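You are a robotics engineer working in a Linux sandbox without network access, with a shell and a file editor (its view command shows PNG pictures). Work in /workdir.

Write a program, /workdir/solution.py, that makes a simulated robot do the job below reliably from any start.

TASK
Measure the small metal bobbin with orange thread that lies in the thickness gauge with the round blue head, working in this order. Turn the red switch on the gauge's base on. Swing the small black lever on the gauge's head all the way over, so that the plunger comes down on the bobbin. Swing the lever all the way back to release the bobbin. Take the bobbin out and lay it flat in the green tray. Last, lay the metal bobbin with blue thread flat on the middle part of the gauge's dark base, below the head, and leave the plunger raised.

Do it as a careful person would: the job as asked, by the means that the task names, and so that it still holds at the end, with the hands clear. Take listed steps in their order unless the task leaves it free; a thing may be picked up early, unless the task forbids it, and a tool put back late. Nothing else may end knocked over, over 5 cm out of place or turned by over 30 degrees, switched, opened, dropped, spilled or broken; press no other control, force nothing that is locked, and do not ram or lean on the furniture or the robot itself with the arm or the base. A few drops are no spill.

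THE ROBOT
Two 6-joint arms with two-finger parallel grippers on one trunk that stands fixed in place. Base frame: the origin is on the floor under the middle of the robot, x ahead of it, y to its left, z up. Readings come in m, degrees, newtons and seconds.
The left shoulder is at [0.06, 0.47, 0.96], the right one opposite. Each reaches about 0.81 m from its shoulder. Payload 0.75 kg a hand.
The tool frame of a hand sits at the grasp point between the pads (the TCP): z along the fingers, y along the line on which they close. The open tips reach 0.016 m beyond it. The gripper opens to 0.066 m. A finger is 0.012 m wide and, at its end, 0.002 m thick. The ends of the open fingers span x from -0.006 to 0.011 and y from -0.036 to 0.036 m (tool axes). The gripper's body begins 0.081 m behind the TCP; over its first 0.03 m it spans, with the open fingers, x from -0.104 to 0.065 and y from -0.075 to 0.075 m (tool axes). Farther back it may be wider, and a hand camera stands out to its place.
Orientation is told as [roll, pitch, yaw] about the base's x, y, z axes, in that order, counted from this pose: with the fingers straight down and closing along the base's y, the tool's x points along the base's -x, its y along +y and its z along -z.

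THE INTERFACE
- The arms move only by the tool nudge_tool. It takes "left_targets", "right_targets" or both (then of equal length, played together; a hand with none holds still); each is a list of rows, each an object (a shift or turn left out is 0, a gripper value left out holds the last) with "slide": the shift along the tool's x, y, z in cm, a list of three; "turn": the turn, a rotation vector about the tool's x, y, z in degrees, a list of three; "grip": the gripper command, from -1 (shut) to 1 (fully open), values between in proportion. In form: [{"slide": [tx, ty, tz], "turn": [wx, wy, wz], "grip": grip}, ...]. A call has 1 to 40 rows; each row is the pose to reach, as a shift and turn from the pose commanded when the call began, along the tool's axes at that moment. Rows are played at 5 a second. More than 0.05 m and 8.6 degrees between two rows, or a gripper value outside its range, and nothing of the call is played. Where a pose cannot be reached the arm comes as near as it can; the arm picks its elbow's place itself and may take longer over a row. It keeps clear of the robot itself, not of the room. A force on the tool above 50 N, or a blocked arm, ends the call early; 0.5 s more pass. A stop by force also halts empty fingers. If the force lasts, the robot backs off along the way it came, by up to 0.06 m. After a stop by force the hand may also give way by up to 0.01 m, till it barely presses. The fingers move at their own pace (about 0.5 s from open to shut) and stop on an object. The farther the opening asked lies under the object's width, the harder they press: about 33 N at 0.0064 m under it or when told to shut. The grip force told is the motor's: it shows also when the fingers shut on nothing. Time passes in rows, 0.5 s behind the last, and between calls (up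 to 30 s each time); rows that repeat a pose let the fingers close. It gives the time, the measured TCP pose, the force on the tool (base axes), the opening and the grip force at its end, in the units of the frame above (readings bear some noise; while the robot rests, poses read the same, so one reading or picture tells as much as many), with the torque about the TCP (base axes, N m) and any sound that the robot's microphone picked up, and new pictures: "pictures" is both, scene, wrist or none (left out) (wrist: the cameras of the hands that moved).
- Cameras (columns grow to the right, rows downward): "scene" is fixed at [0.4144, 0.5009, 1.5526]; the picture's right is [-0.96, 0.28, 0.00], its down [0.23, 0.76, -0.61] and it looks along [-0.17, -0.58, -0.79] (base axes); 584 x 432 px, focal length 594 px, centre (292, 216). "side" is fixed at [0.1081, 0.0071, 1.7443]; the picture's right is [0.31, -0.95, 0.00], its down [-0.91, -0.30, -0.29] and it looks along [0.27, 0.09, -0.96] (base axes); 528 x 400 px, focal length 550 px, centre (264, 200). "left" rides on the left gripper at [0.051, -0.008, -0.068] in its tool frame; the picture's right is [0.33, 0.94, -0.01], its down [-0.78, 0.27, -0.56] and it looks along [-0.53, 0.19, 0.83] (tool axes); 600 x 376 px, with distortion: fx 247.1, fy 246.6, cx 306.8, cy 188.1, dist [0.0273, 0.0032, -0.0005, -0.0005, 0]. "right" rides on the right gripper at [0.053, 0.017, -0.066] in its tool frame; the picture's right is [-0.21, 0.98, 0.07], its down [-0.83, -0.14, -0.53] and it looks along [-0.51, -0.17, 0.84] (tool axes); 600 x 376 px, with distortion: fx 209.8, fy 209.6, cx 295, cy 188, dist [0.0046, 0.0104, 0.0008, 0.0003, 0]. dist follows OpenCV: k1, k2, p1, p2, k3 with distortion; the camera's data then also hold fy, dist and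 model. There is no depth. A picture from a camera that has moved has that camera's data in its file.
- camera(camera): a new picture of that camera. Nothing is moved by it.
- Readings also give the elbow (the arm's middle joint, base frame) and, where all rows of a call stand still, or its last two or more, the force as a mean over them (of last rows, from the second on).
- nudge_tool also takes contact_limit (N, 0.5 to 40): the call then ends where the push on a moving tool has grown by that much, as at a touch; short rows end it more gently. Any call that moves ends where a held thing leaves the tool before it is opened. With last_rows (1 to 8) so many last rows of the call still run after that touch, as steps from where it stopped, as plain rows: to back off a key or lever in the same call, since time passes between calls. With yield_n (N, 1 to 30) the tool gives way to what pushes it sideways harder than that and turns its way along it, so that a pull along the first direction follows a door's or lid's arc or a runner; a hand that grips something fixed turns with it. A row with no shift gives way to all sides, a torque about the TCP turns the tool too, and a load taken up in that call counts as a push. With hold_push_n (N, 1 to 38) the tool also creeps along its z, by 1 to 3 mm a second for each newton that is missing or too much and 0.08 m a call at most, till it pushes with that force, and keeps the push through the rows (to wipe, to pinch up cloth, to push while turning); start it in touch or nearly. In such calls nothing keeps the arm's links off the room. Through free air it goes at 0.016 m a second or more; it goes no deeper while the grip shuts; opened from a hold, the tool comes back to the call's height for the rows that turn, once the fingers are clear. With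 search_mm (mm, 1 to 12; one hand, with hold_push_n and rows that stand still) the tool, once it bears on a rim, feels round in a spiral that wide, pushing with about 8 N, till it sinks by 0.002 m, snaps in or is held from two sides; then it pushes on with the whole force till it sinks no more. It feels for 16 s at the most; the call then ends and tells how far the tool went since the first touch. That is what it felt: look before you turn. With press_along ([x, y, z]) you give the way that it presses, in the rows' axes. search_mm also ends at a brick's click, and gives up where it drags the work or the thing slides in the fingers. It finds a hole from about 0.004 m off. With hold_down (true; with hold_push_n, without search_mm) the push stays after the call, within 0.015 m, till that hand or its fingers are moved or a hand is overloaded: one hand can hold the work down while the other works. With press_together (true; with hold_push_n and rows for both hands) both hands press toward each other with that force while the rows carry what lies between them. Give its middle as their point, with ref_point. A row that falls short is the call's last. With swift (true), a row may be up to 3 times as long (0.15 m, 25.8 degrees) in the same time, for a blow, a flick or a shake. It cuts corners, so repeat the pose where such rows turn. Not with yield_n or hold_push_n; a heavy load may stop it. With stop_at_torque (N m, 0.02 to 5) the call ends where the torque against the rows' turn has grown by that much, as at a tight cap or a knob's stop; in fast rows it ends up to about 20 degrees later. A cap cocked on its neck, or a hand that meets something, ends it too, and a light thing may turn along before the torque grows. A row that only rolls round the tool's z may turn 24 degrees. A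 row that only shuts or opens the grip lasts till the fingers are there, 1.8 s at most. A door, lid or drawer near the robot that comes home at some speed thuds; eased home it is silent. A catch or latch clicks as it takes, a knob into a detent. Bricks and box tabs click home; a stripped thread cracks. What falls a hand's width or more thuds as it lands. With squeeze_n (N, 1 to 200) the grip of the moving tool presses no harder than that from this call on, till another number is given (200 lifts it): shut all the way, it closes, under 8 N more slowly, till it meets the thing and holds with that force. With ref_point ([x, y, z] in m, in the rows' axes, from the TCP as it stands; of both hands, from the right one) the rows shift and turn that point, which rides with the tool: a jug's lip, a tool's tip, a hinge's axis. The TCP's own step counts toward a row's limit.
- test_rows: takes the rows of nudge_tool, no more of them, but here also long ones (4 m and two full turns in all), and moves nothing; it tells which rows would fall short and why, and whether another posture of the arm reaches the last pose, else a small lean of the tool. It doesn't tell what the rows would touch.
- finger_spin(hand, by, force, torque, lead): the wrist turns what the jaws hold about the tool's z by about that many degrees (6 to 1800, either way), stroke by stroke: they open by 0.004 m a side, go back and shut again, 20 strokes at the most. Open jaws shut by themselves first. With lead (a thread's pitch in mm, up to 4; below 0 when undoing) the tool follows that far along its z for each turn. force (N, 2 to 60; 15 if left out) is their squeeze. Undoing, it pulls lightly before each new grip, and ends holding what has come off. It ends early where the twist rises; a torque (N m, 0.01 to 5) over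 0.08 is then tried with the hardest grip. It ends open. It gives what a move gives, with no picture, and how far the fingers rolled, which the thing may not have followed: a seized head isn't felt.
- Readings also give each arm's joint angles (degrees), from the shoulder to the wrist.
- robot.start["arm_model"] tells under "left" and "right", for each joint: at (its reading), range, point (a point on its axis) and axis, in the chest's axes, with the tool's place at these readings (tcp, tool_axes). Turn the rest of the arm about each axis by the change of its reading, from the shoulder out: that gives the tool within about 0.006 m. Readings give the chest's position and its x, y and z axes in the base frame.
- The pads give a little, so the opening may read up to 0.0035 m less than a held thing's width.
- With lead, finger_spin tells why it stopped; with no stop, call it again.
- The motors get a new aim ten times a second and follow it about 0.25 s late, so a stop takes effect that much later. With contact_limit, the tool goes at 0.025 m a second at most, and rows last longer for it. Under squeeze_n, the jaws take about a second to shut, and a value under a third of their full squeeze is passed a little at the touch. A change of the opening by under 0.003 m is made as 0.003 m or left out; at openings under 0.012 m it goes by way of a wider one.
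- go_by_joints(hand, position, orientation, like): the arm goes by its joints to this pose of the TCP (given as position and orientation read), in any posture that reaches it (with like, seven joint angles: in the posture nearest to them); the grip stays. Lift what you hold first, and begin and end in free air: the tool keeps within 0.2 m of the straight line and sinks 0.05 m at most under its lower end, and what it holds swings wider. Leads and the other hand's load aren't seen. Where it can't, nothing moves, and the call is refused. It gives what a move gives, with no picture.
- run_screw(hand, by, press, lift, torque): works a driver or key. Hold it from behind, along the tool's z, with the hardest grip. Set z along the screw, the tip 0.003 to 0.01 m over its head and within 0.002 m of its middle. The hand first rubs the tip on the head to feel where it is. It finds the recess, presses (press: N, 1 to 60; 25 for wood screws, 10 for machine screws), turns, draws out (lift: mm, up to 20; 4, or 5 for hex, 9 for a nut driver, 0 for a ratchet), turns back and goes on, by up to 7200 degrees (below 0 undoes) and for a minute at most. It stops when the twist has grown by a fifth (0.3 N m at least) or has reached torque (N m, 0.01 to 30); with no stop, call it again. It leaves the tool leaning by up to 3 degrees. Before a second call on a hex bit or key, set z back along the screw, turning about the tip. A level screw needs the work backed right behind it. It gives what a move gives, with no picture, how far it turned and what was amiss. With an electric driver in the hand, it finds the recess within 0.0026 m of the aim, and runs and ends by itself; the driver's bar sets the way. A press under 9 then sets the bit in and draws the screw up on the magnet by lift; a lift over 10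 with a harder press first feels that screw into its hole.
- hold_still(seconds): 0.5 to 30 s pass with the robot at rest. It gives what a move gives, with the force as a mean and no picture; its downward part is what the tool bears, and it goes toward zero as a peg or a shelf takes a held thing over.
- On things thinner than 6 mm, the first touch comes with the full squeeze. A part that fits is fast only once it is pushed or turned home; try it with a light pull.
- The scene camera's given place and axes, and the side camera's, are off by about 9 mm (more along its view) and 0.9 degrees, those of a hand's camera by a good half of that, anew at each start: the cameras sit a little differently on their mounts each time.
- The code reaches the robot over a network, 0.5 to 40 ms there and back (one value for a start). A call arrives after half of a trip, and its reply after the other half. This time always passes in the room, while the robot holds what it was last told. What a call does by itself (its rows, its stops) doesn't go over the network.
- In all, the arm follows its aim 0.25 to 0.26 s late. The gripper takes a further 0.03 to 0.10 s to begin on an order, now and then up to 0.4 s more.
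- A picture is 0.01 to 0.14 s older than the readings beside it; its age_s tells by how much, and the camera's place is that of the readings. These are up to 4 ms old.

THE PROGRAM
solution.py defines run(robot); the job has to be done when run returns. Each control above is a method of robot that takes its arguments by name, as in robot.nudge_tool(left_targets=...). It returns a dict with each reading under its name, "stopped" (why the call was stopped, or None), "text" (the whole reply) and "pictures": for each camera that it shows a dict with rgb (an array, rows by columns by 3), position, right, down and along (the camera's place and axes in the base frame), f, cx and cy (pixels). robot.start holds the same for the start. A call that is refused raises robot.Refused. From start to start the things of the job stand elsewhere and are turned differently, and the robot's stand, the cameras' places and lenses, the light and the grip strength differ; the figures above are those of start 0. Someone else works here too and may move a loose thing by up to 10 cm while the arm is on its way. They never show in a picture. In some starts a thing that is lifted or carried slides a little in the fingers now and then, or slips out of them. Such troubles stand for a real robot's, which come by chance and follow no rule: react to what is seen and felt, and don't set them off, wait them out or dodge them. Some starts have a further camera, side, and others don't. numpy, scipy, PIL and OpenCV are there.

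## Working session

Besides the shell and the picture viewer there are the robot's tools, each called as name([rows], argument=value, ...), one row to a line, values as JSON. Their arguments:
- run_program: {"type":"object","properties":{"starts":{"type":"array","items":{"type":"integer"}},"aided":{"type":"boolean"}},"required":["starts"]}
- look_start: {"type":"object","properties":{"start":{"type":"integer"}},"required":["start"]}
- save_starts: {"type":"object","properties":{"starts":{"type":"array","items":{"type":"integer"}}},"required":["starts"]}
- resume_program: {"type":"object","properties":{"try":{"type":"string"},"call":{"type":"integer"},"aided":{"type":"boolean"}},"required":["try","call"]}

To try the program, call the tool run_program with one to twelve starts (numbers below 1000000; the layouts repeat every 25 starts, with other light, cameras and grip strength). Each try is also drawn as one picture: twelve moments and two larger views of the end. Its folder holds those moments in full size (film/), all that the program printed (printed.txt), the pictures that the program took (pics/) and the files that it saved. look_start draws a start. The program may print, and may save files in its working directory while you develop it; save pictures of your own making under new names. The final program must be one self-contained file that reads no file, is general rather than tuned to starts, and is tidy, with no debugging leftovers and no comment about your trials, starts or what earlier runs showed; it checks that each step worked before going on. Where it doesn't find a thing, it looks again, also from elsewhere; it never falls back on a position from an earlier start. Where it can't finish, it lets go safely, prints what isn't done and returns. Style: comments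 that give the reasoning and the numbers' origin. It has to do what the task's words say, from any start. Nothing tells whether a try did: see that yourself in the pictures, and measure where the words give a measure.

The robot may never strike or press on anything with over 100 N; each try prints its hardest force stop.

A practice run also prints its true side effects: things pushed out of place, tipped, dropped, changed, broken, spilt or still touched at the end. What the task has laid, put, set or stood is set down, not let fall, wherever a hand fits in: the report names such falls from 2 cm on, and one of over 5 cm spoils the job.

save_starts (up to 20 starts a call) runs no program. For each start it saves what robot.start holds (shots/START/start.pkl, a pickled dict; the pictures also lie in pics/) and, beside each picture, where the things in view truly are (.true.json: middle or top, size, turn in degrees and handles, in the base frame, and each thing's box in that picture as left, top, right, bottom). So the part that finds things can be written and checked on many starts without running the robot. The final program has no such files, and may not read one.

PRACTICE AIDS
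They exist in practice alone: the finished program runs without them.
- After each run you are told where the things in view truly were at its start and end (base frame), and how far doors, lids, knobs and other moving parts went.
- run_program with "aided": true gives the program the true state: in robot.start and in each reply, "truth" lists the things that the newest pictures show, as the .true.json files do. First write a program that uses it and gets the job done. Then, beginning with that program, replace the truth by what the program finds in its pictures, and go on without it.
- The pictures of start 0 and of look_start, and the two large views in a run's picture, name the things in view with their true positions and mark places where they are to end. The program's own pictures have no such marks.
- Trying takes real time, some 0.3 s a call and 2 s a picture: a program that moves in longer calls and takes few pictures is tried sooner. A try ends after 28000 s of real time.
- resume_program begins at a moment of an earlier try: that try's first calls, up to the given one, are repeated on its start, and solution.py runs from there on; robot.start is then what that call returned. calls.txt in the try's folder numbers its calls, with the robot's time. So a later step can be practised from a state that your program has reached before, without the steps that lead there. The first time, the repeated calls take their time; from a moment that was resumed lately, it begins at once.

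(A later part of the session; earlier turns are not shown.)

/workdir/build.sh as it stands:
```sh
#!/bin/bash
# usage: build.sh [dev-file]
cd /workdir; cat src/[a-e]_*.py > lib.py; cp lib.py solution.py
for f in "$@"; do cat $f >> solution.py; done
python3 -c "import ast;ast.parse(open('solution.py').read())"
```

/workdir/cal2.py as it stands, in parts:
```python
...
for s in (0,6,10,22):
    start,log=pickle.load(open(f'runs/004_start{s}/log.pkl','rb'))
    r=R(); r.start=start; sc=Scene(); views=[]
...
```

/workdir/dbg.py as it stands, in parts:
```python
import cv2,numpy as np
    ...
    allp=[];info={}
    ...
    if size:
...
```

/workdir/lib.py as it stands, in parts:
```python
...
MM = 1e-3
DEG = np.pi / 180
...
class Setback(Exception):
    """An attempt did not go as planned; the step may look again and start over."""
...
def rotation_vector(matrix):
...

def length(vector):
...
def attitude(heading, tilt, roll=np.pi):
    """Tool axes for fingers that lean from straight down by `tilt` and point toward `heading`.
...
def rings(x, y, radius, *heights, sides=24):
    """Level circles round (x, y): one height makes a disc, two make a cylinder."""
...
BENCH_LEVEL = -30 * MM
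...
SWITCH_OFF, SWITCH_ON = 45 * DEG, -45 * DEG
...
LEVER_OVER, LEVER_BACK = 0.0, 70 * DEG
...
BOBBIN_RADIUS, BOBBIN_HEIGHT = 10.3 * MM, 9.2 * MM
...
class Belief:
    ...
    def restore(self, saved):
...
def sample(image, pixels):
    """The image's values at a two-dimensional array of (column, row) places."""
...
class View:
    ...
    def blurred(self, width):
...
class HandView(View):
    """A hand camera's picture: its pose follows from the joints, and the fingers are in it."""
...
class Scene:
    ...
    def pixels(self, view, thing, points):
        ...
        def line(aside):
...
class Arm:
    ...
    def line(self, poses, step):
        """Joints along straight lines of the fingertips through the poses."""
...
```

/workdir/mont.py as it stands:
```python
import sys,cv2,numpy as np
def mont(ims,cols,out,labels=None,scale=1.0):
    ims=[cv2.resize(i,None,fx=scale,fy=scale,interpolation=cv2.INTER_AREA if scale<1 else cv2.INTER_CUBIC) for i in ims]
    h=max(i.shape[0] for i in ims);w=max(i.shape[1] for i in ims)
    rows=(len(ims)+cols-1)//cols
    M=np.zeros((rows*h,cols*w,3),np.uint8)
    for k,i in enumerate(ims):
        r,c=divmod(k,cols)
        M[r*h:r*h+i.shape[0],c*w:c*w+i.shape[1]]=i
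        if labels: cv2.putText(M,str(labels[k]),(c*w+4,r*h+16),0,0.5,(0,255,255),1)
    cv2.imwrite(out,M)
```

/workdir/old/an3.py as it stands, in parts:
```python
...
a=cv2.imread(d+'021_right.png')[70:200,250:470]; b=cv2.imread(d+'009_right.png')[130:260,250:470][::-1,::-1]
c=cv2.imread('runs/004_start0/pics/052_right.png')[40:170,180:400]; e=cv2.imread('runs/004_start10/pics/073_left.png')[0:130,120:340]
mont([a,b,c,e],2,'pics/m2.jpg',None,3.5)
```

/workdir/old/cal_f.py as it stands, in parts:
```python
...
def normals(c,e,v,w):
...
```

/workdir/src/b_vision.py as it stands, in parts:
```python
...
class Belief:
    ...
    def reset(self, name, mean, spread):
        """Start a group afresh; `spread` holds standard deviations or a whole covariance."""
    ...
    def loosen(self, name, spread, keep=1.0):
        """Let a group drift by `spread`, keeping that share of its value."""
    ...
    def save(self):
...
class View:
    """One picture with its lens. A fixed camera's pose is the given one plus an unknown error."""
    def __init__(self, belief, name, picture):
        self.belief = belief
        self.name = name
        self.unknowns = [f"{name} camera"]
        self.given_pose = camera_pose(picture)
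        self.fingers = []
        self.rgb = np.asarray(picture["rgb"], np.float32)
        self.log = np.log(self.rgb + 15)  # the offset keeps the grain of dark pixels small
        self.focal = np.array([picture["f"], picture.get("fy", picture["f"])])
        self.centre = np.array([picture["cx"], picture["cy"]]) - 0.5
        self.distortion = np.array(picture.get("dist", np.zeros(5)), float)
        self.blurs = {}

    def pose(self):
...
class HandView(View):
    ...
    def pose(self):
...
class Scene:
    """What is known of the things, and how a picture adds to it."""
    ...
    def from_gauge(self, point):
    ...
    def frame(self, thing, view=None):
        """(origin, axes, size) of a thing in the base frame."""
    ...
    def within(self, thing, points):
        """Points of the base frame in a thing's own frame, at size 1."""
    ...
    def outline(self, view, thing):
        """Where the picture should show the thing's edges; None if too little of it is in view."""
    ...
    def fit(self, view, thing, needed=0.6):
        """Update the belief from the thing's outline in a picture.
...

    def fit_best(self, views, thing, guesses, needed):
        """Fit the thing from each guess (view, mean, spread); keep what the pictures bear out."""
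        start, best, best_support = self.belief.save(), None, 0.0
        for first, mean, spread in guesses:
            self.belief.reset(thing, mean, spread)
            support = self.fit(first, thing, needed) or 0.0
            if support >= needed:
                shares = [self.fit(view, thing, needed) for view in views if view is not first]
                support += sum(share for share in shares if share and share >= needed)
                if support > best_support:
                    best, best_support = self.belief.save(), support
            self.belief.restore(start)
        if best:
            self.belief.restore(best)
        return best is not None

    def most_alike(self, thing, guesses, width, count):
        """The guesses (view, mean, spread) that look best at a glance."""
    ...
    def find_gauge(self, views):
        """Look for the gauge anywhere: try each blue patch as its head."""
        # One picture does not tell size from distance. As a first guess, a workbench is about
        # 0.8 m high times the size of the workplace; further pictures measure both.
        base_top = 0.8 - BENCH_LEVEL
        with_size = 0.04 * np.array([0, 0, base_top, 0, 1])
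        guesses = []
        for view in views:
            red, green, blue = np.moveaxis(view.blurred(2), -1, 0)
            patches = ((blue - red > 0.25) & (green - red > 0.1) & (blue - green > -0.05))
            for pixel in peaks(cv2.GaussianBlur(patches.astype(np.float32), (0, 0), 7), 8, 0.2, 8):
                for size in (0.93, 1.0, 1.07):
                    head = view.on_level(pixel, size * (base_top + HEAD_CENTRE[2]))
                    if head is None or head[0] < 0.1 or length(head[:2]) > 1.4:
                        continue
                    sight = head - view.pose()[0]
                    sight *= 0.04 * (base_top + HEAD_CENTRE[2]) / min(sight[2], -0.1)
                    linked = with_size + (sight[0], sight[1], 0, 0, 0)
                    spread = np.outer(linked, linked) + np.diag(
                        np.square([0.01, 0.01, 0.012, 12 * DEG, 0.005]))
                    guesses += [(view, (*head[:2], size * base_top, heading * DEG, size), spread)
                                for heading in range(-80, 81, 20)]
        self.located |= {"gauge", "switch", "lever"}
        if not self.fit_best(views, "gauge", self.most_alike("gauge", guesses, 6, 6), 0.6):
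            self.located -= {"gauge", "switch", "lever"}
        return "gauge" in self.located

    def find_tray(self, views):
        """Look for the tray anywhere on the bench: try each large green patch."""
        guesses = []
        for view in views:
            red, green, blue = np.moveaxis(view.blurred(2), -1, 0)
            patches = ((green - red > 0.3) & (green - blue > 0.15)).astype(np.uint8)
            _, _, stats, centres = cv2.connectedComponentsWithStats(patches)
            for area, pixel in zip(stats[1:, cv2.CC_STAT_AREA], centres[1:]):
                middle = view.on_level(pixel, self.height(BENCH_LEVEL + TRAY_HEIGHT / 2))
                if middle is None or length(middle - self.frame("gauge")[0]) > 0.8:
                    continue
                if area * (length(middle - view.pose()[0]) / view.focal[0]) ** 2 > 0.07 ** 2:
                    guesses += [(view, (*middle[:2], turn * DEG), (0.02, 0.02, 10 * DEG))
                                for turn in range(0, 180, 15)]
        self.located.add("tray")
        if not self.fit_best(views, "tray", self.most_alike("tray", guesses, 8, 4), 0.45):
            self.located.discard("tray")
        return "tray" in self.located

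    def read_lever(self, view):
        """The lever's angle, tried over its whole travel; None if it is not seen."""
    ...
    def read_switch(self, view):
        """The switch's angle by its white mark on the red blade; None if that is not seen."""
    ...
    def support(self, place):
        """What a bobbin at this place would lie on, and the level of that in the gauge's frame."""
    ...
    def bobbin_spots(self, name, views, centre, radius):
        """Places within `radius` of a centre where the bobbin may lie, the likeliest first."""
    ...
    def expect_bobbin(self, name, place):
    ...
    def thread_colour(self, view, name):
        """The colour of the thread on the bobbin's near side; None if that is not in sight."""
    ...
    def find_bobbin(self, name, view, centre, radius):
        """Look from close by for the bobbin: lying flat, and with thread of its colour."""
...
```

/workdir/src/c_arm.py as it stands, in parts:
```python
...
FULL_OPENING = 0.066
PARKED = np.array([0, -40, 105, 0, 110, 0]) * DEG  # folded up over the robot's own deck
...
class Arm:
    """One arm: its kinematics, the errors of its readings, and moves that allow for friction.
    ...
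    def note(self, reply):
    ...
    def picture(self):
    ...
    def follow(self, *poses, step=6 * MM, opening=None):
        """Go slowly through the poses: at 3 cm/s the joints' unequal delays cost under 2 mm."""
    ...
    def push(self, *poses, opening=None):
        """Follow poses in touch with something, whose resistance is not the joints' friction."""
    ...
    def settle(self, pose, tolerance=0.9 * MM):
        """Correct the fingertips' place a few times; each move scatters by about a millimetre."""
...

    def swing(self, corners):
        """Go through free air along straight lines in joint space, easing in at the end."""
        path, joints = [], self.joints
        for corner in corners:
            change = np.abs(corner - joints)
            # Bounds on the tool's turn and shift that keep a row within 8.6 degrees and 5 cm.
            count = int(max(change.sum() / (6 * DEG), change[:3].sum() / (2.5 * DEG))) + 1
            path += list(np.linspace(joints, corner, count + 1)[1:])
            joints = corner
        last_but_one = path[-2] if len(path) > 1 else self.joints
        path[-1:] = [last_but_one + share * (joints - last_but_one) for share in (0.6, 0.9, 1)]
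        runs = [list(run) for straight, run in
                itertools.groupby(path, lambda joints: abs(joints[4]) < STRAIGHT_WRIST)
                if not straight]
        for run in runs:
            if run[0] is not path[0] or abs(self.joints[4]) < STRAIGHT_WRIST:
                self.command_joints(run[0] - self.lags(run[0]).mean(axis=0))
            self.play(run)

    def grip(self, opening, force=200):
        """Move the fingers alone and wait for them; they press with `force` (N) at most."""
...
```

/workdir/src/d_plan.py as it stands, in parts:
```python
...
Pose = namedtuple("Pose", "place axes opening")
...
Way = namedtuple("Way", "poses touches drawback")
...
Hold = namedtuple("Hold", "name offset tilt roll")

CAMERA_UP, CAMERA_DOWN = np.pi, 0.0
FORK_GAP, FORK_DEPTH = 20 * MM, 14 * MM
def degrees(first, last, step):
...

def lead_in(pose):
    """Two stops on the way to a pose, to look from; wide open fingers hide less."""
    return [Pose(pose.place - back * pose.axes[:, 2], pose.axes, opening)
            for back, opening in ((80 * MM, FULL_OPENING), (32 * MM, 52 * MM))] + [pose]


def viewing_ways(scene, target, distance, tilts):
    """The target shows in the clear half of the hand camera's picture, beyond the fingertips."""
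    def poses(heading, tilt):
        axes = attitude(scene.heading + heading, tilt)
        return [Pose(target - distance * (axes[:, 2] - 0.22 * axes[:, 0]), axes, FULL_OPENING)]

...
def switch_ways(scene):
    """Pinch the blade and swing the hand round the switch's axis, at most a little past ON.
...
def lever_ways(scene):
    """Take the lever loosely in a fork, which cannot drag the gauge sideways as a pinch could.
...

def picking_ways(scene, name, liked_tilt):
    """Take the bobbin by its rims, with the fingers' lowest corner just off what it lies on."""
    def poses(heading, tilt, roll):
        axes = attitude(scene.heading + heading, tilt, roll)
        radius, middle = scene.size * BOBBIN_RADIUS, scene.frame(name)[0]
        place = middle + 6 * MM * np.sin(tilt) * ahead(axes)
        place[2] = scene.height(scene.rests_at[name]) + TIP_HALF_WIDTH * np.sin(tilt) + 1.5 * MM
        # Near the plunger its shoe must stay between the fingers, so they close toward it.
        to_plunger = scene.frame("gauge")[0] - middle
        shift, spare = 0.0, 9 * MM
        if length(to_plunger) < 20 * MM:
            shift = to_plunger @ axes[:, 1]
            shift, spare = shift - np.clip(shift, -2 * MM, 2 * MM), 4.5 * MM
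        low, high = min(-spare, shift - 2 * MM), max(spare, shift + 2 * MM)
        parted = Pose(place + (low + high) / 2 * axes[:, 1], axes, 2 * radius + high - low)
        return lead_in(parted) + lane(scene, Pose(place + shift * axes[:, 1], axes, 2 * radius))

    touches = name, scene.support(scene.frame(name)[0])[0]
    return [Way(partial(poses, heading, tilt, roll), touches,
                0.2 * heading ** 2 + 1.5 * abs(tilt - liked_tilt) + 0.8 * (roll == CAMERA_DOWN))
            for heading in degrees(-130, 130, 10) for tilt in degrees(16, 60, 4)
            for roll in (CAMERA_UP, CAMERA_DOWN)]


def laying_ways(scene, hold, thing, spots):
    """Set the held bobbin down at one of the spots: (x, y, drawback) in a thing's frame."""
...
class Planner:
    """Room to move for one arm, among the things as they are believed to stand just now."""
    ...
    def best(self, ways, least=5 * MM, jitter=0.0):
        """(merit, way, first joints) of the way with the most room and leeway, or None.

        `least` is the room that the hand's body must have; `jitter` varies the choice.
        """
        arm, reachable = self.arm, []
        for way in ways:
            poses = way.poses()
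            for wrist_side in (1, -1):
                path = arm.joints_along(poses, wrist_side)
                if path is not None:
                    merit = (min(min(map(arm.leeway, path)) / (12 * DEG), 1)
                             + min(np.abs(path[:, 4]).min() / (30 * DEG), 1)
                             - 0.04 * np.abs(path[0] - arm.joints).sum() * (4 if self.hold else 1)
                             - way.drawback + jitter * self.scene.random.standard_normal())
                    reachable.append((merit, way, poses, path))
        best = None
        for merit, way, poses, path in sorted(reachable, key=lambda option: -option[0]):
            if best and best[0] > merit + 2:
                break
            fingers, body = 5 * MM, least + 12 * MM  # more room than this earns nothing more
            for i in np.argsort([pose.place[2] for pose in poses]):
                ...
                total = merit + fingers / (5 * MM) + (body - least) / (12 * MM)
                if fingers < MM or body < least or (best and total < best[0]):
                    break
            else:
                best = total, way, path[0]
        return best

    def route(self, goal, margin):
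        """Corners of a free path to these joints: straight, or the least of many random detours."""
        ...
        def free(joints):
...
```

```bash
cd /workdir && export OMP_NUM_THREADS=1 && python3 - <<'EOF'
p='src/d_plan.py'; s=open(p).read()
s=s.replace('def picking_ways(scene, name, liked_tilt):','def picking_ways(scene, name, liked_tilt, roll):')
s=s.replace('''    def poses(heading, tilt, roll):
        axes = attitude(scene.heading + heading, tilt, roll)
        radius''','''    def poses(heading, tilt):
        axes = attitude(scene.heading + heading, tilt, roll)
        radius''')
s=s.replace('''    return [Way(partial(poses, heading, tilt, roll), touches,
''','''    return [Way(partial(poses, heading, tilt), touches,
''').replace('''for tilt in degrees(16, 60, 4)
            for roll in (CAMERA_UP, CAMERA_DOWN)]''','''for tilt in degrees(16, 60, 4)
            if abs(tilt - liked_tilt) < 30 * DEG]''')
s=s.replace('''CAMERA_UP, CAMERA_DOWN = np.pi, 0.0''','''# A way chosen for an arm, with the joints at its first pose.
Plan = namedtuple("Plan", "merit arm way joints")

CAMERA_UP, CAMERA_DOWN = np.pi, 0.0''')
s=s.replace('''def lead_in(pose):''','''def tilt_and_roll(axes):
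    return np.arccos(-axes[2, 2]), CAMERA_UP if axes[2, 0] > 0 else CAMERA_DOWN


def lead_in(pose):''')
s=s.replace('best = total, way, path[0]','best = Plan(total, arm, way, path[0])').replace('best[0] > merit + 2','best.merit > merit + 2').replace('total < best[0]','total < best.merit')
s=s.replace('"""(merit, way, first joints) of the way with the most room and leeway, or None.','"""The plan with the most room and leeway, or None.')
open(p,'w').write(s)
EOF
cat > src/e_job.py <<'EOF'


# ------------------------------------------------------------------------------------- the job

# Places to lay a bobbin: x, y in the thing's frame, and how much less the place is liked.
TRAY_SPOTS = [(x * MM, y * MM, (x / 70) ** 2 + (y / 100) ** 2)
              for x in (-36, 0, 36) for y in (-66, -33, 0, 33, 66)]
ANVIL_SPOTS = [(-2 * MM, 1 * MM, 0.0), (-12 * MM, 0.0, 0.8)]

BOBBIN_SQUEEZE, SWITCH_SQUEEZE = 15, 20  # N: firm, yet the switch slips before it is forced
ATTEMPTS = 6


class Job:
    def __init__(self, robot):
        self.robot = robot
        self.scene = Scene()
        self.arms = [Arm(robot, name, self.scene.belief) for name in ("left", "right")]
        self.fixed_cameras = [name for name in ("scene", "side") if name in robot.start["pictures"]]
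        for name in self.fixed_cameras:  # 9 mm and 0.9 degrees off, says the data sheet
            self.scene.belief.reset(f"{name} camera", 0, [6 * MM, 6 * MM, 10 * MM] + [0.6 * DEG] * 3)
        self.aligned = set()  # the arms whose cameras have seen the gauge
        self.arm = None  # the arm at work; the other one is parked
        self.hold = None
        self.way_out = []  # poses that take the hand back into free air
        self.setbacks = 0

    # Looking

    def fixed_views(self):
        return [View(self.scene.belief, name, self.robot.camera(camera=name)["pictures"][name])
                for name in self.fixed_cameras]

    def survey(self, views):
        """Find the gauge and the tray, or find them anew where they are not as believed."""
        scene = self.scene
        for thing, find in (("gauge", scene.find_gauge), ("tray", scene.find_tray)):
            if thing not in scene.located or not scene.confirm(views, thing):
                find(views)
            if "gauge" not in scene.located:
                raise Setback("the gauge is not in sight")

    def look(self):
        """A hand-camera picture, used to place hand, gauge and tray against one another."""
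        scene, view = self.scene, self.arm.picture()
        if self.arm.opening > 45 * MM:
            scene.fit(view, "fingers")
        for thing, find in (("gauge", scene.find_gauge), ("tray", scene.find_tray)):
            if thing not in scene.located:
                find([view])
            elif scene.confirm([view], thing) or (scene.in_plain_view(view, thing) and find([view])):
                view.seen.add(thing)
        return view

    def look_at_gauge(self):
        view = self.look()
        if "gauge" not in view.seen:
            raise Setback("the hand camera does not find the gauge")
        return view

    def look_over(self, arm, target, distance, tilts):
        """Bring a hand's camera to a distance from a place, with ample room round the hand."""
        ways = viewing_ways(self.scene, target, distance, tilts)
        self.travel(self.choose(ways, [arm], least=self.margin(arm)))

    def align(self, arm):
        """Two looks at the gauge from different distances tell its size and the arm's errors."""
        for distance, tilts in ((0.2, degrees(60, 80, 10)), (0.13, degrees(45, 75, 10))):
            self.look_over(arm, self.scene.from_gauge((0, 0, 55 * MM)), distance, tilts)
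            self.look_at_gauge()
            self.aligned.add(arm)

    def spot_bobbin(self, name):
        """Find a bobbin: with the hand camera, the fixed cameras, and then along the bench."""
        scene = self.scene
        on_gauge = scene.frame("gauge")[0]
        last = scene.frame(name)[0] if name in scene.rests_at else on_gauge
        if self.arm in self.aligned and scene.find_bobbin(name, self.look(), last, 0.3):
            return
        for arm in self.arms:
            self.park(arm)
        views = self.fixed_views()
        self.survey(views)
        places = scene.bobbin_spots(name, views, on_gauge, 0.45)[:3]
        places += [scene.from_gauge((-0.04, y, BENCH_LEVEL)) for y in (0, 0.15, -0.15, 0.3, -0.3)]
        for place in places:
            ways = viewing_ways(scene, place, 0.13, degrees(45, 75, 10))
            if self.plan(ways, self.arms):
                self.begin(lambda: self.choose(ways, self.arms))
                if scene.find_bobbin(name, self.look(), place, 0.2):
                    return
        raise Setback(f"the {name} bobbin is not to be seen lying flat")

    # Choosing and travelling

    def margin(self, arm):
        """Room to keep in free moves: until it has seen the gauge, a hand may be 3 cm off."""
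        return 20 * MM if arm in self.aligned else 45 * MM

    def plan(self, ways, arms, hold=None, least=5 * MM):
        """The best plan, or None. Changing arms takes time; after a setback, try other ways."""
        plans = [Planner(self.scene, arm, hold).best(ways, least, 0.1 * self.setbacks)
                 for arm in arms]
        plans = [plan._replace(merit=plan.merit + 0.4 * (plan.arm is self.arm))
                 for plan in plans if plan]
        return max(plans, key=lambda plan: plan.merit, default=None)

    def choose(self, ways, arms, least=5 * MM):
        plan = self.plan(ways, arms, self.hold, least)
        if plan is None:
            raise Setback("no arm has reach and room for it")
        return plan

    def park(self, arm):
        goal = PARKED.copy()
        if np.abs(arm.joints - goal)[:3].max() > 8 * DEG:
            if arm in self.aligned:  # spare the wrist its turning back and forth
                goal[3:] = arm.joints[3:]
            arm.swing(Planner(self.scene, arm).route(goal, self.margin(arm)))

    def travel(self, plan):
        for arm in self.arms:
            if arm is not plan.arm:
                self.park(arm)
        self.arm = plan.arm
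        if not self.hold and self.arm.opening < FULL_OPENING - 3 * MM:
            self.arm.grip(FULL_OPENING)
        planner = Planner(self.scene, self.arm, self.hold)
        self.arm.swing(planner.route(plan.joints, 12 * MM if self.hold else self.margin(self.arm)))

    def begin(self, choose):
        """Go to the first pose of the chosen plan. A new arm is aligned first; then choose anew."""
        plan = choose()
        while plan.arm not in self.aligned:
            self.align(plan.arm)
            plan = choose()
        self.travel(plan)
        return plan.way

    def recheck(self, way, planned):
        """The way's poses after a look, if they are still about the planned ones and free."""
        poses = way.poses()
        if (length(poses[0].place - planned[0].place) > 25 * MM
                or not Planner(self.scene, self.arm, self.hold).best([way], least=2 * MM)):
            raise Setback("things do not stand where the move was planned for")
        return poses

    def close_in(self, way, look):
        """From the far stop to the working pose, correcting by a look from each stop."""
        planned = way.poses()
        look()
        poses = self.recheck(way, planned)
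        self.way_out = poses[:1]
        self.arm.follow(poses[1], opening=poses[1].opening)
        look()
        poses = self.recheck(way, poses)
        self.arm.follow(poses[1], opening=poses[2].opening)
        self.way_out = poses[1::-1]
        self.arm.approach(poses[2])
        return poses

    def back_out(self):
        poses, self.way_out = self.way_out, []
        if poses:
            self.arm.follow(*poses)

    # The steps

    def find_things(self):
        if self.setbacks:
            for arm in self.arms:
                arm.fold_up()
            views = self.fixed_views()
        else:
            views = [View(self.scene.belief, name, self.robot.start["pictures"][name])
                     for name in self.fixed_cameras]
        self.survey(views)

    def turn_switch_on(self):
        scene = self.scene
        for _ in range(7):
            way = self.begin(lambda: self.choose(switch_ways(scene), self.arms))
            poses = self.close_in(way, self.look_at_gauge)
            self.arm.grip(0, SWITCH_SQUEEZE)
            try:
                self.arm.push(*poses[3:-1])
            finally:
                self.arm.grip(poses[2].opening)
                self.way_out = lead_in(Pose(*self.arm.pose(), None))[1::-1]
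                scene.nudged("gauge")
            self.back_out()
            self.arm.grip(FULL_OPENING)
            angle = scene.read_switch(self.look_at_gauge())
            if angle is None:
                self.look_over(self.arm, scene.frame("switch")[0], 0.09, degrees(35, 55, 10))
                angle = scene.read_switch(self.look_at_gauge())
            if angle is not None and angle < SWITCH_ON + 5 * DEG:
                return
        raise Setback("the switch does not come to ON")

    def swing_lever(self, way, goal):
        """Swing the forked lever to one of its ends, pressing on by 2 mm until it is seen there."""
        scene = self.scene
        sign = 1 if goal == LEVER_BACK else -1
        angles = np.linspace(scene.belief["lever"][0], goal, 8)
        for extra in degrees(2, 20, 3):
            self.arm.push(*[way.poses(angle, sign) for angle in (*angles, goal + sign * extra)])
            scene.nudged("gauge")
            angle, angles = scene.read_lever(self.look()), []
            if angle is not None and sign * (goal - angle) < 2.5 * DEG:
                return
        raise Setback("the lever does not come to its end")

    def measure(self):
        scene = self.scene
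        way = self.begin(lambda: self.choose(lever_ways(scene), self.arms))
        self.close_in(way, lambda: scene.read_lever(self.look_at_gauge()))
        try:
            self.swing_lever(way, LEVER_OVER)
            self.arm.note(self.robot.hold_still(seconds=2))  # time for the reading to settle
            self.swing_lever(way, LEVER_BACK)
            self.arm.follow(way.poses(LEVER_BACK))
        finally:
            self.way_out = lead_in(Pose(*self.arm.pose(), None))[1::-1]
        self.back_out()
        self.arm.grip(FULL_OPENING)
        angle = scene.read_lever(self.look_at_gauge())
        if angle is None or angle < LEVER_BACK - 4 * DEG:
            raise Setback("the lever is not seen to stay back")

    def pick_plan(self, name, thing, spots):
        """The best way to take a bobbin so that the same hand can lay it on one of the spots."""
        plans = []
        for arm, roll in itertools.product(self.arms, (CAMERA_UP, CAMERA_DOWN)):
            tilt = 48 * DEG
            hold = Hold(name, attitude(0, tilt, roll).T @ (-4.5 * MM, 0, 0), tilt, roll)
            laying = self.plan(laying_ways(self.scene, hold, thing, spots), [arm], hold, 7 * MM)
            if laying:
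                tilt, _ = tilt_and_roll(laying.way.poses()[0].axes)
                picking = self.plan(picking_ways(self.scene, name, tilt, roll), [arm])
                if picking:
                    plans.append(picking._replace(merit=picking.merit + laying.merit / 2))
        return max(plans, key=lambda plan: plan.merit, default=None)

    def pick_up(self, name, thing, spots):
        scene = self.scene

        def choose():
            any_way = [way for roll in (CAMERA_UP, CAMERA_DOWN)
                       for way in picking_ways(scene, name, 40 * DEG, roll)]
            return self.pick_plan(name, thing, spots) or self.choose(any_way, self.arms)

        def look():
            view, place = self.look(), scene.frame(name)[0]
            if not any(scene.find_bobbin(name, view, place, radius) for radius in (0.02, 0.15)):
                scene.located.discard(name)
                raise Setback(f"the {name} bobbin is gone from its place")

        poses = self.close_in(self.begin(choose), look)
        arm, width = self.arm, poses[3].opening
        arm.push(poses[3], opening=width + 2 * MM)
        arm.grip(0, BOBBIN_SQUEEZE)
        if not width - 5 * MM < arm.opening < width + 3 * MM:  # the pads give by up to 3.5 mm
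            arm.grip(width + 9 * MM)
            raise Setback(f"the fingers missed the {name} bobbin")
        place, axes = arm.pose()
        offset = axes.T @ (scene.frame(name)[0] - place) * (1, 0, 1)  # the jaws centre it
        self.hold = Hold(name, offset, *tilt_and_roll(axes))
        scene.located.discard(name)
        self.way_out = poses[4:]
        self.back_out()

    def relay_plan(self, thing, spots):
        """Where the hand cannot reach the spots: a place on the bench from which a hand can."""
        scene, name = self.scene, self.hold.name
        halfway = (self.arm.pose()[0] + scene.frame(thing)[0]) / 2
        grid = [scene.from_gauge((x, y, BENCH_LEVEL))
                for x in (-0.11, -0.06, -0.01, 0.04) for y in np.arange(-0.3, 0.31, 0.05)]
        for place in sorted(grid, key=lambda place: length(place - halfway)):
            if any(scene.support(near)[0] != "bench" for near in rings(*place[:2], 0.04, place[2])):
                continue
            ways = laying_ways(scene, self.hold, "gauge", [(*scene.within("gauge", place)[:2], 0)])
            plan = self.plan(ways, [self.arm], self.hold, 10 * MM)
            scene.expect_bobbin(name, place)
            onward = plan and self.pick_plan(name, thing, spots)
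            scene.located.discard(name)
            if onward:
                return plan
        raise Setback(f"no hand can bring the {name} bobbin to the {thing}")

    def lay_down(self, thing, spots):
        scene, arm, name = self.scene, self.arm, self.hold.name
        plan = (self.plan(laying_ways(scene, self.hold, thing, spots), [arm], self.hold)
                or self.relay_plan(thing, spots))
        self.travel(plan)
        poses = plan.way.poses()
        for stop in (0, 1):
            self.look()
            poses = self.recheck(plan.way, poses)
            self.way_out = poses[stop::-1]
            arm.follow(*poses[stop:stop + 2])
        self.check_hold()
        arm.settle(poses[2], 1.5 * MM)
        arm.push(poses[3])
        self.hold = None
        scene.expect_bobbin(name, poses[3].place)
        arm.grip(poses[4].opening)
        self.way_out = poses[5:]
        self.back_out()
        arm.grip(FULL_OPENING)
        if not scene.find_bobbin(name, self.look(), poses[3].place, 0.05):
            scene.located.discard(name)
            raise Setback(f"the {name} bobbin does not lie flat where it was laid")

    def check_hold(self):
        """Notice a bobbin that has left the fingers; the search for it begins under the hand."""
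        if self.hold and self.arm.opening < 1.3 * self.scene.size * BOBBIN_RADIUS:
            name, self.hold = self.hold.name, None
            self.scene.expect_bobbin(name, self.arm.pose()[0])
            self.scene.located.discard(name)
            raise Setback(f"the {name} bobbin slipped out of the fingers")

    def move_bobbin(self, name, thing, spots):
        scene = self.scene
        for _ in range(3):
            if not self.hold:
                if name not in scene.located:
                    self.spot_bobbin(name)
                self.pick_up(name, thing, spots)
            self.lay_down(thing, spots)
            place = scene.frame(name)[0]
            if (scene.support(place)[0] == "floor" if thing == "tray"
                    else length(scene.within("gauge", place)[:2]) < 20 * MM):
                return
        raise Setback(f"the {name} bobbin does not come to lie in its place")

    def attempt(self, step):
        """Do a step, starting it over from free air after each setback."""
        for self.setbacks in range(ATTEMPTS):
            try:
                self.back_out()
                self.check_hold()
                step()
                return True
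            except (Setback, self.robot.Refused) as setback:
                print(f"Starting the step over: {setback}.")
        return False

    def run(self):
        steps = [
            ("find the gauge", self.find_things),
            ("turn the switch on", self.turn_switch_on),
            ("swing the lever over and back", self.measure),
            ("lay the orange bobbin in the tray", partial(self.move_bobbin, "orange", "tray", TRAY_SPOTS)),
            ("lay the blue bobbin on the gauge", partial(self.move_bobbin, "blue", "gauge", ANVIL_SPOTS)),
        ]
        while steps and self.attempt(steps[0][1]):
            del steps[0]
        if self.arm:
            self.attempt(lambda: self.park(self.arm))
        print("Not done: " + "; ".join(label for label, _ in steps) if steps else "Done.")


def run(robot):
    Job(robot).run()
EOF
python3 - <<'EOF'
p='/workdir/src/b_vision.py'; s=open(p).read()
s=s.replace('''        self.fingers = []
''','''        self.fingers = []
        self.seen = set()  # the things that were found in it
''')
s=s.replace('''    def fit_best(self''','''    def confirm(self, views, thing):
        """Whether a picture shows the thing about where it is believed to be."""
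        return max(self.fit(view, thing) or 0 for view in views) >= 0.6

    def in_plain_view(self, view, thing):
        return len(self.outline(view, thing) or ()) > 45

    def nudged(self, thing):
        """A hand has worked the gauge's controls, which may have shifted it a little."""
        self.belief.loosen(thing, (2 * MM, 2 * MM, 0, 1.5 * DEG, 0))

    def fit_best(self''')
s=s.replace('''        self.located |= {"gauge", "switch", "lever"}
        if not self.fit_best(views, "gauge", self.most_alike("gauge", guesses, 6, 6), 0.6):
            self.located -= {"gauge", "switch", "lever"}
        return "gauge" in self.located
''','''        known, self.located = self.located, self.located | {"gauge", "switch", "lever"}
        found = self.fit_best(views, "gauge", self.most_alike("gauge", guesses, 6, 6), 0.6)
        if not found:
            self.located = known
        return found
''')
s=s.replace('''        self.located.add("tray")
        if not self.fit_best(views, "tray", self.most_alike("tray", guesses, 8, 4), 0.45):
            self.located.discard("tray")
        return "tray" in self.located
''','''        known, self.located = self.located, self.located | {"tray"}
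        found = self.fit_best(views, "tray", self.most_alike("tray", guesses, 8, 4), 0.6)
        if not found:
            self.located = known
        return found
''')
open(p,'w').write(s)
p='/workdir/src/c_arm.py'; s=open(p).read()
s=s.replace('''    def swing(self, corners):''','''    def approach(self, pose):
        """Come in along the fingers; a halt 12 mm short shows the lags for the last stretch."""
        self.follow(pose._replace(place=pose.place - 12 * MM * pose.axes[:, 2]))
        self.follow(pose, step=3 * MM)
        self.settle(pose)

    def fold_up(self):
        """Park with nothing known of the room: leaning the shoulder back only lifts the hand."""
        raised = self.joints.copy()
        raised[1] = min(raised[1], PARKED[1])
        self.swing([raised, PARKED])

    def swing(self, corners):''')
open(p,'w').write(s)
EOF
cat > dev.py <<'EOF'


# DEV HOOKS
import pickle as _pk, time as _time, traceback as _tb
np.set_printoptions(precision=1, suppress=True, linewidth=200)
_LOG = []
_T = {}
def _p(*a):
    with open("dev.txt", "a") as f: print(f"[{len(_LOG)}]", *a, file=f)
class _Rec:
    def __init__(s, robot): s.r = robot; s.start = robot.start; s.Refused = robot.Refused
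    def __getattr__(s, name):
        def call(**kw):
            try: rep = getattr(s.r, name)(**kw)
            except s.r.Refused as e:
                _LOG.append((name, kw, str(e))); _p("REFUSED", name, str(e)[:300]); raise
            _LOG.append((name, kw, rep))
            extra = [l for l in rep["text"].split("\n") if not l.startswith(("left_", "right_", "time_s", "chest", "left joints allow", "right joints allow")) and name != "camera"]
            if extra or rep.get("stopped"): _p("TEXT", name, rep.get("stopped"), extra)
            if rep.get("truth"): _T["now"] = rep["truth"]
            return rep
        return call
def _tr(name):
    return [t for t in _T.get("now", []) if t["name"].endswith(name)]
def _wrap(cls, name, after):
    old = getattr(cls, name)
    def new(self, *a, **k):
        out = old(self, *a, **k); after(self, out, *a, **k); return out
    setattr(cls, name, new)
def _force(a): return np.array(_LOG[-1][2].get(f"{a.name}_contact_force", 0))
_wrap(Scene, "read_switch", lambda s, o, v: _p("switch", o and round(o / DEG, 1), [45 - t["now"] for t in _tr("switch")]))
_wrap(Scene, "read_lever", lambda s, o, v: _p("lever", o and round(o / DEG, 1), [t["now"] for t in _tr("lever")], [t.get("now") for t in _tr("plunger")]))
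_wrap(Scene, "find_bobbin", lambda s, o, n, v, c, r: _p("bobbin", n, r, o and (s.within("gauge", s.frame(n)[0]) / MM, s.thread_colour(v, n))))
_wrap(Scene, "find_gauge", lambda s, o, v: _p("find_gauge", o, o and s.belief["gauge"] * (1e3, 1e3, 1e3, 1 / DEG, 100)))
_wrap(Scene, "find_tray", lambda s, o, v: _p("find_tray", o, o and s.belief["tray"] * (1e3, 1e3, 1 / DEG)))
_wrap(Arm, "follow", lambda a, o, *P, **k: _p("  follow err", (a.pose()[0] - P[-1].place) / MM, round(length(rotation_vector(a.pose()[1].T @ P[-1].axes)) / DEG, 1), "F", _force(a)))
_wrap(Arm, "swing", lambda a, o, C: _p("  swing", a.name, len(C), "err", (a.joints - C[-1]) / DEG))
_wrap(Arm, "grip", lambda a, o, w, force=200: _p("  grip", round(w / MM), round(a.opening / MM, 1), _LOG[-1][2][f"{a.name}_grasp_force"]))
_old_travel = Job.travel
def _travel(j, plan):
    _p("PLAN", plan.arm.name, plan.way.poses.func.__qualname__.split(".")[0], round(plan.merit, 1), np.array(plan.way.poses.args) / DEG, "q", (plan.joints / DEG).round())
    _old_travel(j, plan)
Job.travel = _travel
_old_look = Job.look
def _look(j):
    before = j.scene.within("gauge", j.arm.pose()[0]); v = _old_look(j); after = j.scene.within("gauge", j.arm.pose()[0])
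    _p("look", sorted(v.seen), "tip", after / MM, "corr", (after - before) / MM, "k", round(j.scene.size, 4))
    _STATES[len(_LOG)] = (j.scene.belief.save(), set(j.scene.located), dict(j.scene.rests_at), j.arm.name, j.arm.joints, j.arm.opening)
    return v
_STATES = {}
Job.look = _look
_print = print
def print(*a, **k):
    if "file" not in k: _p("PRINT", *a)
    _print(*a, **k)
def run(robot):
    try: Job(_Rec(robot)).run()
    except Exception: print(_tb.format_exc()[-900:])
    finally: _pk.dump((robot.start, _LOG, _STATES), open("log.pkl", "wb"))
EOF
./build.sh dev.py
```

```text
(no output)
```

run_program(starts=[5], aided=true)

```text
start 5: the program ran to its end; ended at 122 s after 42 calls; force stops 0; side effects: none; picture: runs/006_start5/film.png
truly, at the start (base frame, m): thickness gauge power switch middle [0.393, -0.049, 0.876], turned to 0.0 degrees (shut 0.0, open 90.0); thickness gauge lift lever middle [0.407, 0.041, 1.033], turned to 70.0 degrees (shut 0.0, open 70.0); bobbin middle [0.416, 0.003, 0.869], turned -176.0 degrees; green work tray top [0.442, -0.207, 0.837], turned -14.0 degrees; bobbin middle [0.299, 0.076, 0.837], turned 107.0 degrees; thickness gauge anvil top [0.416, 0.003, 0.864], turned -86.0 degrees; thread cone middle [0.589, 0.638, 0.901], turned -179.0 degrees; work tray middle [0.442, -0.207, 0.854], turned -14.0 degrees; bobbin middle [0.6, 0.481, 0.842], turned 115.0 degrees; bobbin middle [0.597, 0.523, 0.842], turned 84.0 degrees; bobbin middle [0.603, 0.439, 0.842], turned -121.0 degrees; bobbin tray middle [0.6, 0.481, 0.842], turned -84.0 degrees; snap stud middle [0.589, 0.336, 0.843], turned -176.0 degrees
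truly, at the end (base frame, m): thickness gauge power switch middle [0.392, -0.049, 0.876], turned to 79.6 degrees (shut 0.0, open 90.0); thickness gauge lift lever middle [0.407, 0.041, 1.033], turned to 70.0 degrees (shut 0.0, open 70.0); bobbin middle [0.415, 0.003, 0.869], turned -177.0 degrees; green work tray top [0.442, -0.207, 0.837], turned -14.0 degrees; bobbin middle [0.299, 0.076, 0.837], turned 107.0 degrees; thickness gauge anvil top [0.415, 0.003, 0.864], turned -87.0 degrees
truly, parts that move: thickness gauge power switch turns from 0 (shut) to 90 (open) degrees: 0 at the start, 0 to 79.6 on the way, 79.6 at the end; thickness gauge lift lever turns from 0 (shut) to 70 (open) degrees: 70 at the start, 70 to 70 on the way, 70 at the end; thickness gauge plunger slides from 0 (shut) to 22 (open) mm: 20.8 at the start, 20.7 to 20.8 on the way, 20.7 at the end; multimeter range dial turns from 0 (shut) to 120 (open) degrees: 0 at the start, 0 to 0 on the way, 0 at the end
Starting the step over: the hand camera does not find the gauge.
Starting the step over: the hand camera does not find the gauge.
Starting the step over: the hand camera does not find the gauge.
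Starting the step over: the hand camera does not find the gauge.
Starting the step over: the hand camera does not find the gauge.
Starting the step over: the hand camera does not find the gauge.
Not done: turn the switch on; swing the lever over and back; lay the orange bobbin in the tray; lay the blue bobbin on the gauge
```

```bash
cd /workdir && cat runs/006_start5/dev.txt | cut -c1-220; ls runs/006_start5/pics | grep png | tr '\n' ' '
cat > pv.py <<'EOF'
import sys,glob,cv2,numpy as np
from mont import mont
d=glob.glob(f'runs/{sys.argv[1]}')[0]; fs=sorted(glob.glob(d+'/pics/*.png'))
if len(sys.argv)>2: want=eval(sys.argv[2]); fs=[f for f in fs if int(f.split('/')[-1][:3]) in want]
sc=float(sys.argv[3]) if len(sys.argv)>3 else 0.8
mont([cv2.imread(f) for f in fs],3,'pics/m1.jpg',[f.split('/')[-1][:-4] for f in fs],sc)
EOF
python3 pv.py 006_start5 'range(1,36)'
```

```text
[0] find_gauge True [416.3  -8.9 868.1   3.4 104.7]
[0] find_tray True [ 442.1 -212.5  166. ]
[0] PLAN right viewing_ways 3.8 [ 0. 70.] q [ 92.  21.  91. -72.  82. -69.]
[2]   swing left 1 err [ 0.3  0.1 -0.1 -0.1  0.2  0.2]
[5]   swing right 1 err [-0.   0.2 -0.3  0.4  0.  -0.3]
[6] look ['gauge', 'tray'] tip [-165.6   -5.4  154.8] corr [-0.3 -5.8 -4. ] k 1.0473
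[6] PLAN right viewing_ways 4.4 [ 0. 65.] q [ 83.  23.  90. -72.  71. -71.]
[7]   swing right 1 err [ 0.  -0.  -0.1  0.   0.  -0.2]
[8] look ['gauge', 'tray'] tip [-100.8   -0.3  133.9] corr [ 0.5 -0.9  0.7] k 1.0455
[8] PLAN right switch_ways 2.5 [ 30.  65.  52. 180.] q [ 65.   7. 122. -85.  24. -76.]
[9]   swing right 1 err [ 0.1  0.1  0.1 -0.9  0.1  0.9]
[10] find_gauge False False
[10] look ['tray'] tip [-75.  -70.   59.6] corr [-1.5 -2.6 -2. ] k 1.0393
[10] PRINT Starting the step over: the hand camera does not find the gauge.
[10] PLAN right switch_ways 2.8 [ 30.  65.  52. 180.] q [ 65.   7. 122. -86.  24. -76.]
[11]   swing right 1 err [ 0.1 -0.1  0.2  0.1  0.   0.1]
[12] find_gauge False False
[12] look ['tray'] tip [-74.5 -68.7  61.8] corr [-0.1 -0.  -0. ] k 1.0394
[12] PRINT Starting the step over: the hand camera does not find the gauge.
[12] PLAN right switch_ways 2.8 [ 15.  50.  44. 180.] q [ 69.  13. 107. -55.  42. -94.]
[13]   swing right 1 err [ 0.1  0.1 -0.1  0.   0.2 -0.1]
[14] find_gauge False False
[14] look ['tray'] tip [-72.8 -52.5  70.2] corr [-0.2  0.1 -0.1] k 1.0397
[14] PRINT Starting the step over: the hand camera does not find the gauge.
[14] PLAN right switch_ways 2.8 [ 30.  65.  44. 180.] q [  62.    7.  114.  -51.   26. -112.]
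[15]   swing right 1 err [ 0.1  0.1 -0.4  0.1  0.5  0. ]
[16] look ['gauge', 'tray'] tip [-68.2 -62.9  71.1] corr [-1.4  1.  -0.3] k 1.0401
[17]   follow err [-0.3 -0.1  1.1] 0.6 F [ -8.5 -11.3   3.4]
[18] look ['gauge', 'tray'] tip [-38.2 -48.8  38. ] corr [ 1.7 -0.3 -0.2] k 1.0388
[19]   follow err [0.1 0.8 0.3] 0.4 F [ -6.4 -14.2   0.4]
[20]   follow err [-0.4 -0.2 -0.9] 0.3 F [ -8.2 -13.1   3.5]
[21]   follow err [-0.1  0.6  0.3] 0.3 F [ -8.7 -12.2   3.9]
[22]   grip 0 10.4 19.7
[23]   follow err [ 0.2 -0.8  1.6] 0.3 F [-10.4 -24.1   2.7]
[24]   grip 28 28.5 0.0
[25]   follow err [ 0.1 -0.1 -2.3] 0.3 F [ -7.7 -27.6  -2.7]
[26]   grip 66 65.9 0.0
[27] look ['gauge', 'tray'] tip [-63.  -13.   67.8] corr [ 2.1 -0.1  0.2] k 1.0383
[27] switch -36.0 [-34.599999999999994]
[27] PLAN right switch_ways 4.4 [ 24.  17.  52. 180.] q [ 68.   9. 119. -80.  32. -75.]
[29]   swing right 3 err [-0.1  0.   0.   0.3  0.  -0.2]
[30] find_gauge False False
[30] look ['tray'] tip [-76.8 -63.6  61.5] corr [-0.7 -0.1 -0.5] k 1.0378
[30] PRINT Starting the step over: the hand camera does not find the gauge.
[30] PLAN right switch_ways 4.1 [69. 17. 60.  0.] q [ 36.   9. 126. -76. -32.  51.]
[33]   swing right 1 err [ 0.  -0.2 -0.1 -0.9  0.   1. ]
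[34] find_gauge False False
[34] look ['tray'] tip [-47.9 -96.7  57.2] corr [0.2 1.5 3. ] k 1.0403
[34] PRINT Starting the step over: the hand camera does not find the gauge.
[34] PLAN right switch_ways 4.5 [24. 17. 60.  0.] q [ 71.  11. 124.  78. -36. -52.]
[36]   swing right 1 err [-0.   0.  -0.  -0.1 -0.3  0.2]
[37] look ['gauge', 'tray'] tip [-80.6 -66.6  53.7] corr [ 0.4 -0.9 -0.2] k 1.0399
[38]   follow err [0.5 0.2 1.2] 0.1 F [ -7.6 -13.2   2.6]
[39] find_gauge False False
[39] look ['tray'] tip [-44.8 -49.4  31.6] corr [-0.  -0.6  0.1] k 1.0407
[39] PRINT Starting the step over: the hand camera does not find the gauge.
[40]   follow err [-0.4 -0.5  0.2] 0.3 F [ 7.5 14.6 -7.1]
[42]   swing right 1 err [-0.3 -0.1  0.   0.9 -0.  -1. ]
[42] PRINT Not done: turn the switch on; swing the lever over and back; lay the orange bobbin in the tray; lay the blue bobbin on the gauge
000_left.png 000_right.png 000_scene.png 000_side.png 008_right.png 011_right.png 014_right.png 016_right.png 019_right.png 021_right.png 024_right.png 036_right.png 040_right.png 046_right.png 050_right.png 053_right.png 
```

View /workdir/pics/m1.jpg

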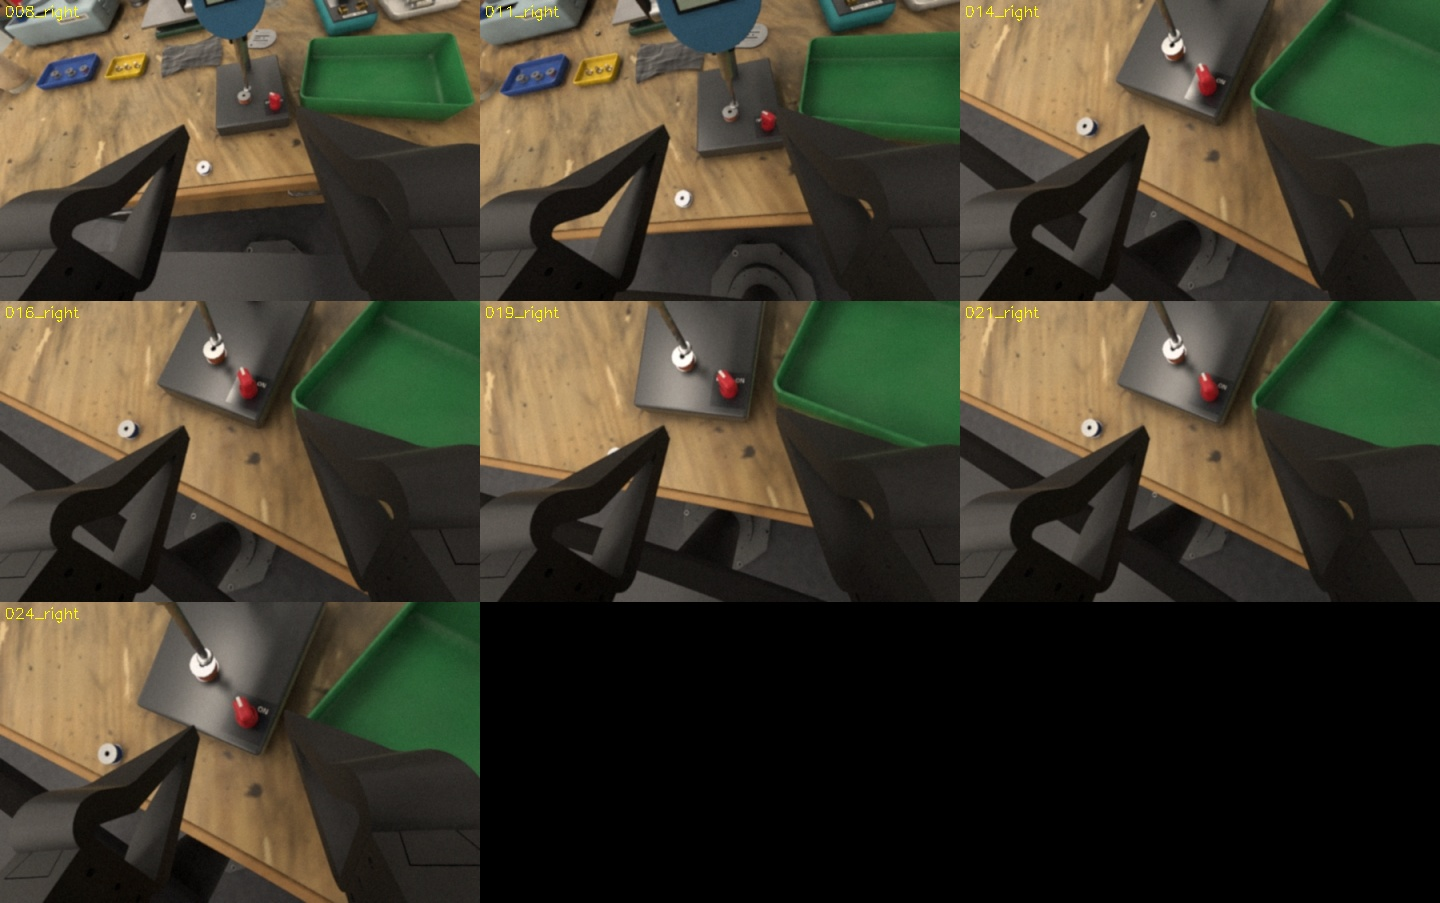

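```bash
cd /workdir && export OMP_NUM_THREADS=1 && cat > replay.py <<'EOF'
import sys,glob,pickle
from lib import *
from dbg import overlay
from mont import mont
np.set_printoptions(precision=2,suppress=True,linewidth=200)
class R: pass
def replay(run):
    """yields (index, job, view, reply) after each hand look"""
    d=glob.glob(f'runs/{run}')[0]; L=pickle.load(open(d+'/log.pkl','rb'))
    r=R(); r.start=L[0]; j=Job(r); j.find_things()
    for i,(name,kw,rep) in enumerate(L[1]):
        if rep is None or isinstance(rep,str): continue
        for a in j.arms:
            if f'{a.name}_position' in rep: a.note(rep)
        for a in j.arms:
            if a.name in rep.get('pictures',{}):
                r.camera=lambda camera:rep; j.arm=a; j.scene.nudged('gauge')
                yield i+1,j,j.look(),rep
def stored(run,which=None):
    """views with the belief as it was in the run"""
    d=glob.glob(f'runs/{run}')[0]; L=pickle.load(open(d+'/log.pkl','rb'))
    r=R(); r.start=L[0]; j=Job(r)
    for i,(sv,loc,rests,name,q,op) in L[2].items():
        if which is not None and i not in which: continue
        j.scene.belief.restore(sv); j.scene.located=set(loc); j.scene.rests_at=dict(rests); j.arm=a=j.arms[name=='right']; a.joints=q; a.opening=op
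        rep=L[1][i-1][2]
        yield i,j,HandView(a,rep['pictures'][name]),rep
EOF
cat > t_cue.py <<'EOF'
from replay import *
D=[];N=[]
for run in ('004_start0','004_start6','004_start10','004_start22','006_start5'):
    for i,j,v,rep in replay(run):
        o=j.scene.outline(v,'gauge')
        if o is None: continue
        m=o.parts=='base'
        if not m.any(): continue
        px,n=o.pixels[m][None],o.normals[m]; im=v.blurred(1)
        D.append((sample(im,px-2*n)-sample(im,px+2*n))[0]); N.append((sample(im,px+3*n)-sample(im,px+7*n))[0]); N.append((sample(im,px-7*n)-sample(im,px-3*n))[0])
D=np.vstack(D);N=np.vstack(N)
im=np.full((600,600,3),255,np.uint8)
for P,c in ((N,(200,120,0)),(D,(0,0,255))):
    for d in P: cv2.circle(im,(int(300+250*(d[2]-d[0])),int(200-200*d.mean())),1,c,-1)
cv2.line(im,(300,0),(300,600),0);cv2.line(im,(0,200),(600,200),0); cv2.imwrite('pics/m1.jpg',im)
for cue in ((-1.3,0,1),(-1.4,0,.9),(-1.5,0,.8),(-1.2,-.2,.7),(-1,-.3,.4)):
    print(cue,(D@cue>0.2).mean().round(3),(N@cue>0.2).mean().round(3))
print((np.linalg.norm(D,axis=1)>.2).mean(),(np.linalg.norm(N,axis=1)>.2).mean())
EOF
python3 t_cue.py
```

```text
(-1.3, 0, 1) 0.819 0.039
(-1.4, 0, 0.9) 0.851 0.034
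(-1.5, 0, 0.8) 0.861 0.064
(-1.2, -0.2, 0.7) 0.839 0.051
(-1, -0.3, 0.4) 0.812 0.093
0.9264244882906141 0.3557071731513922
```

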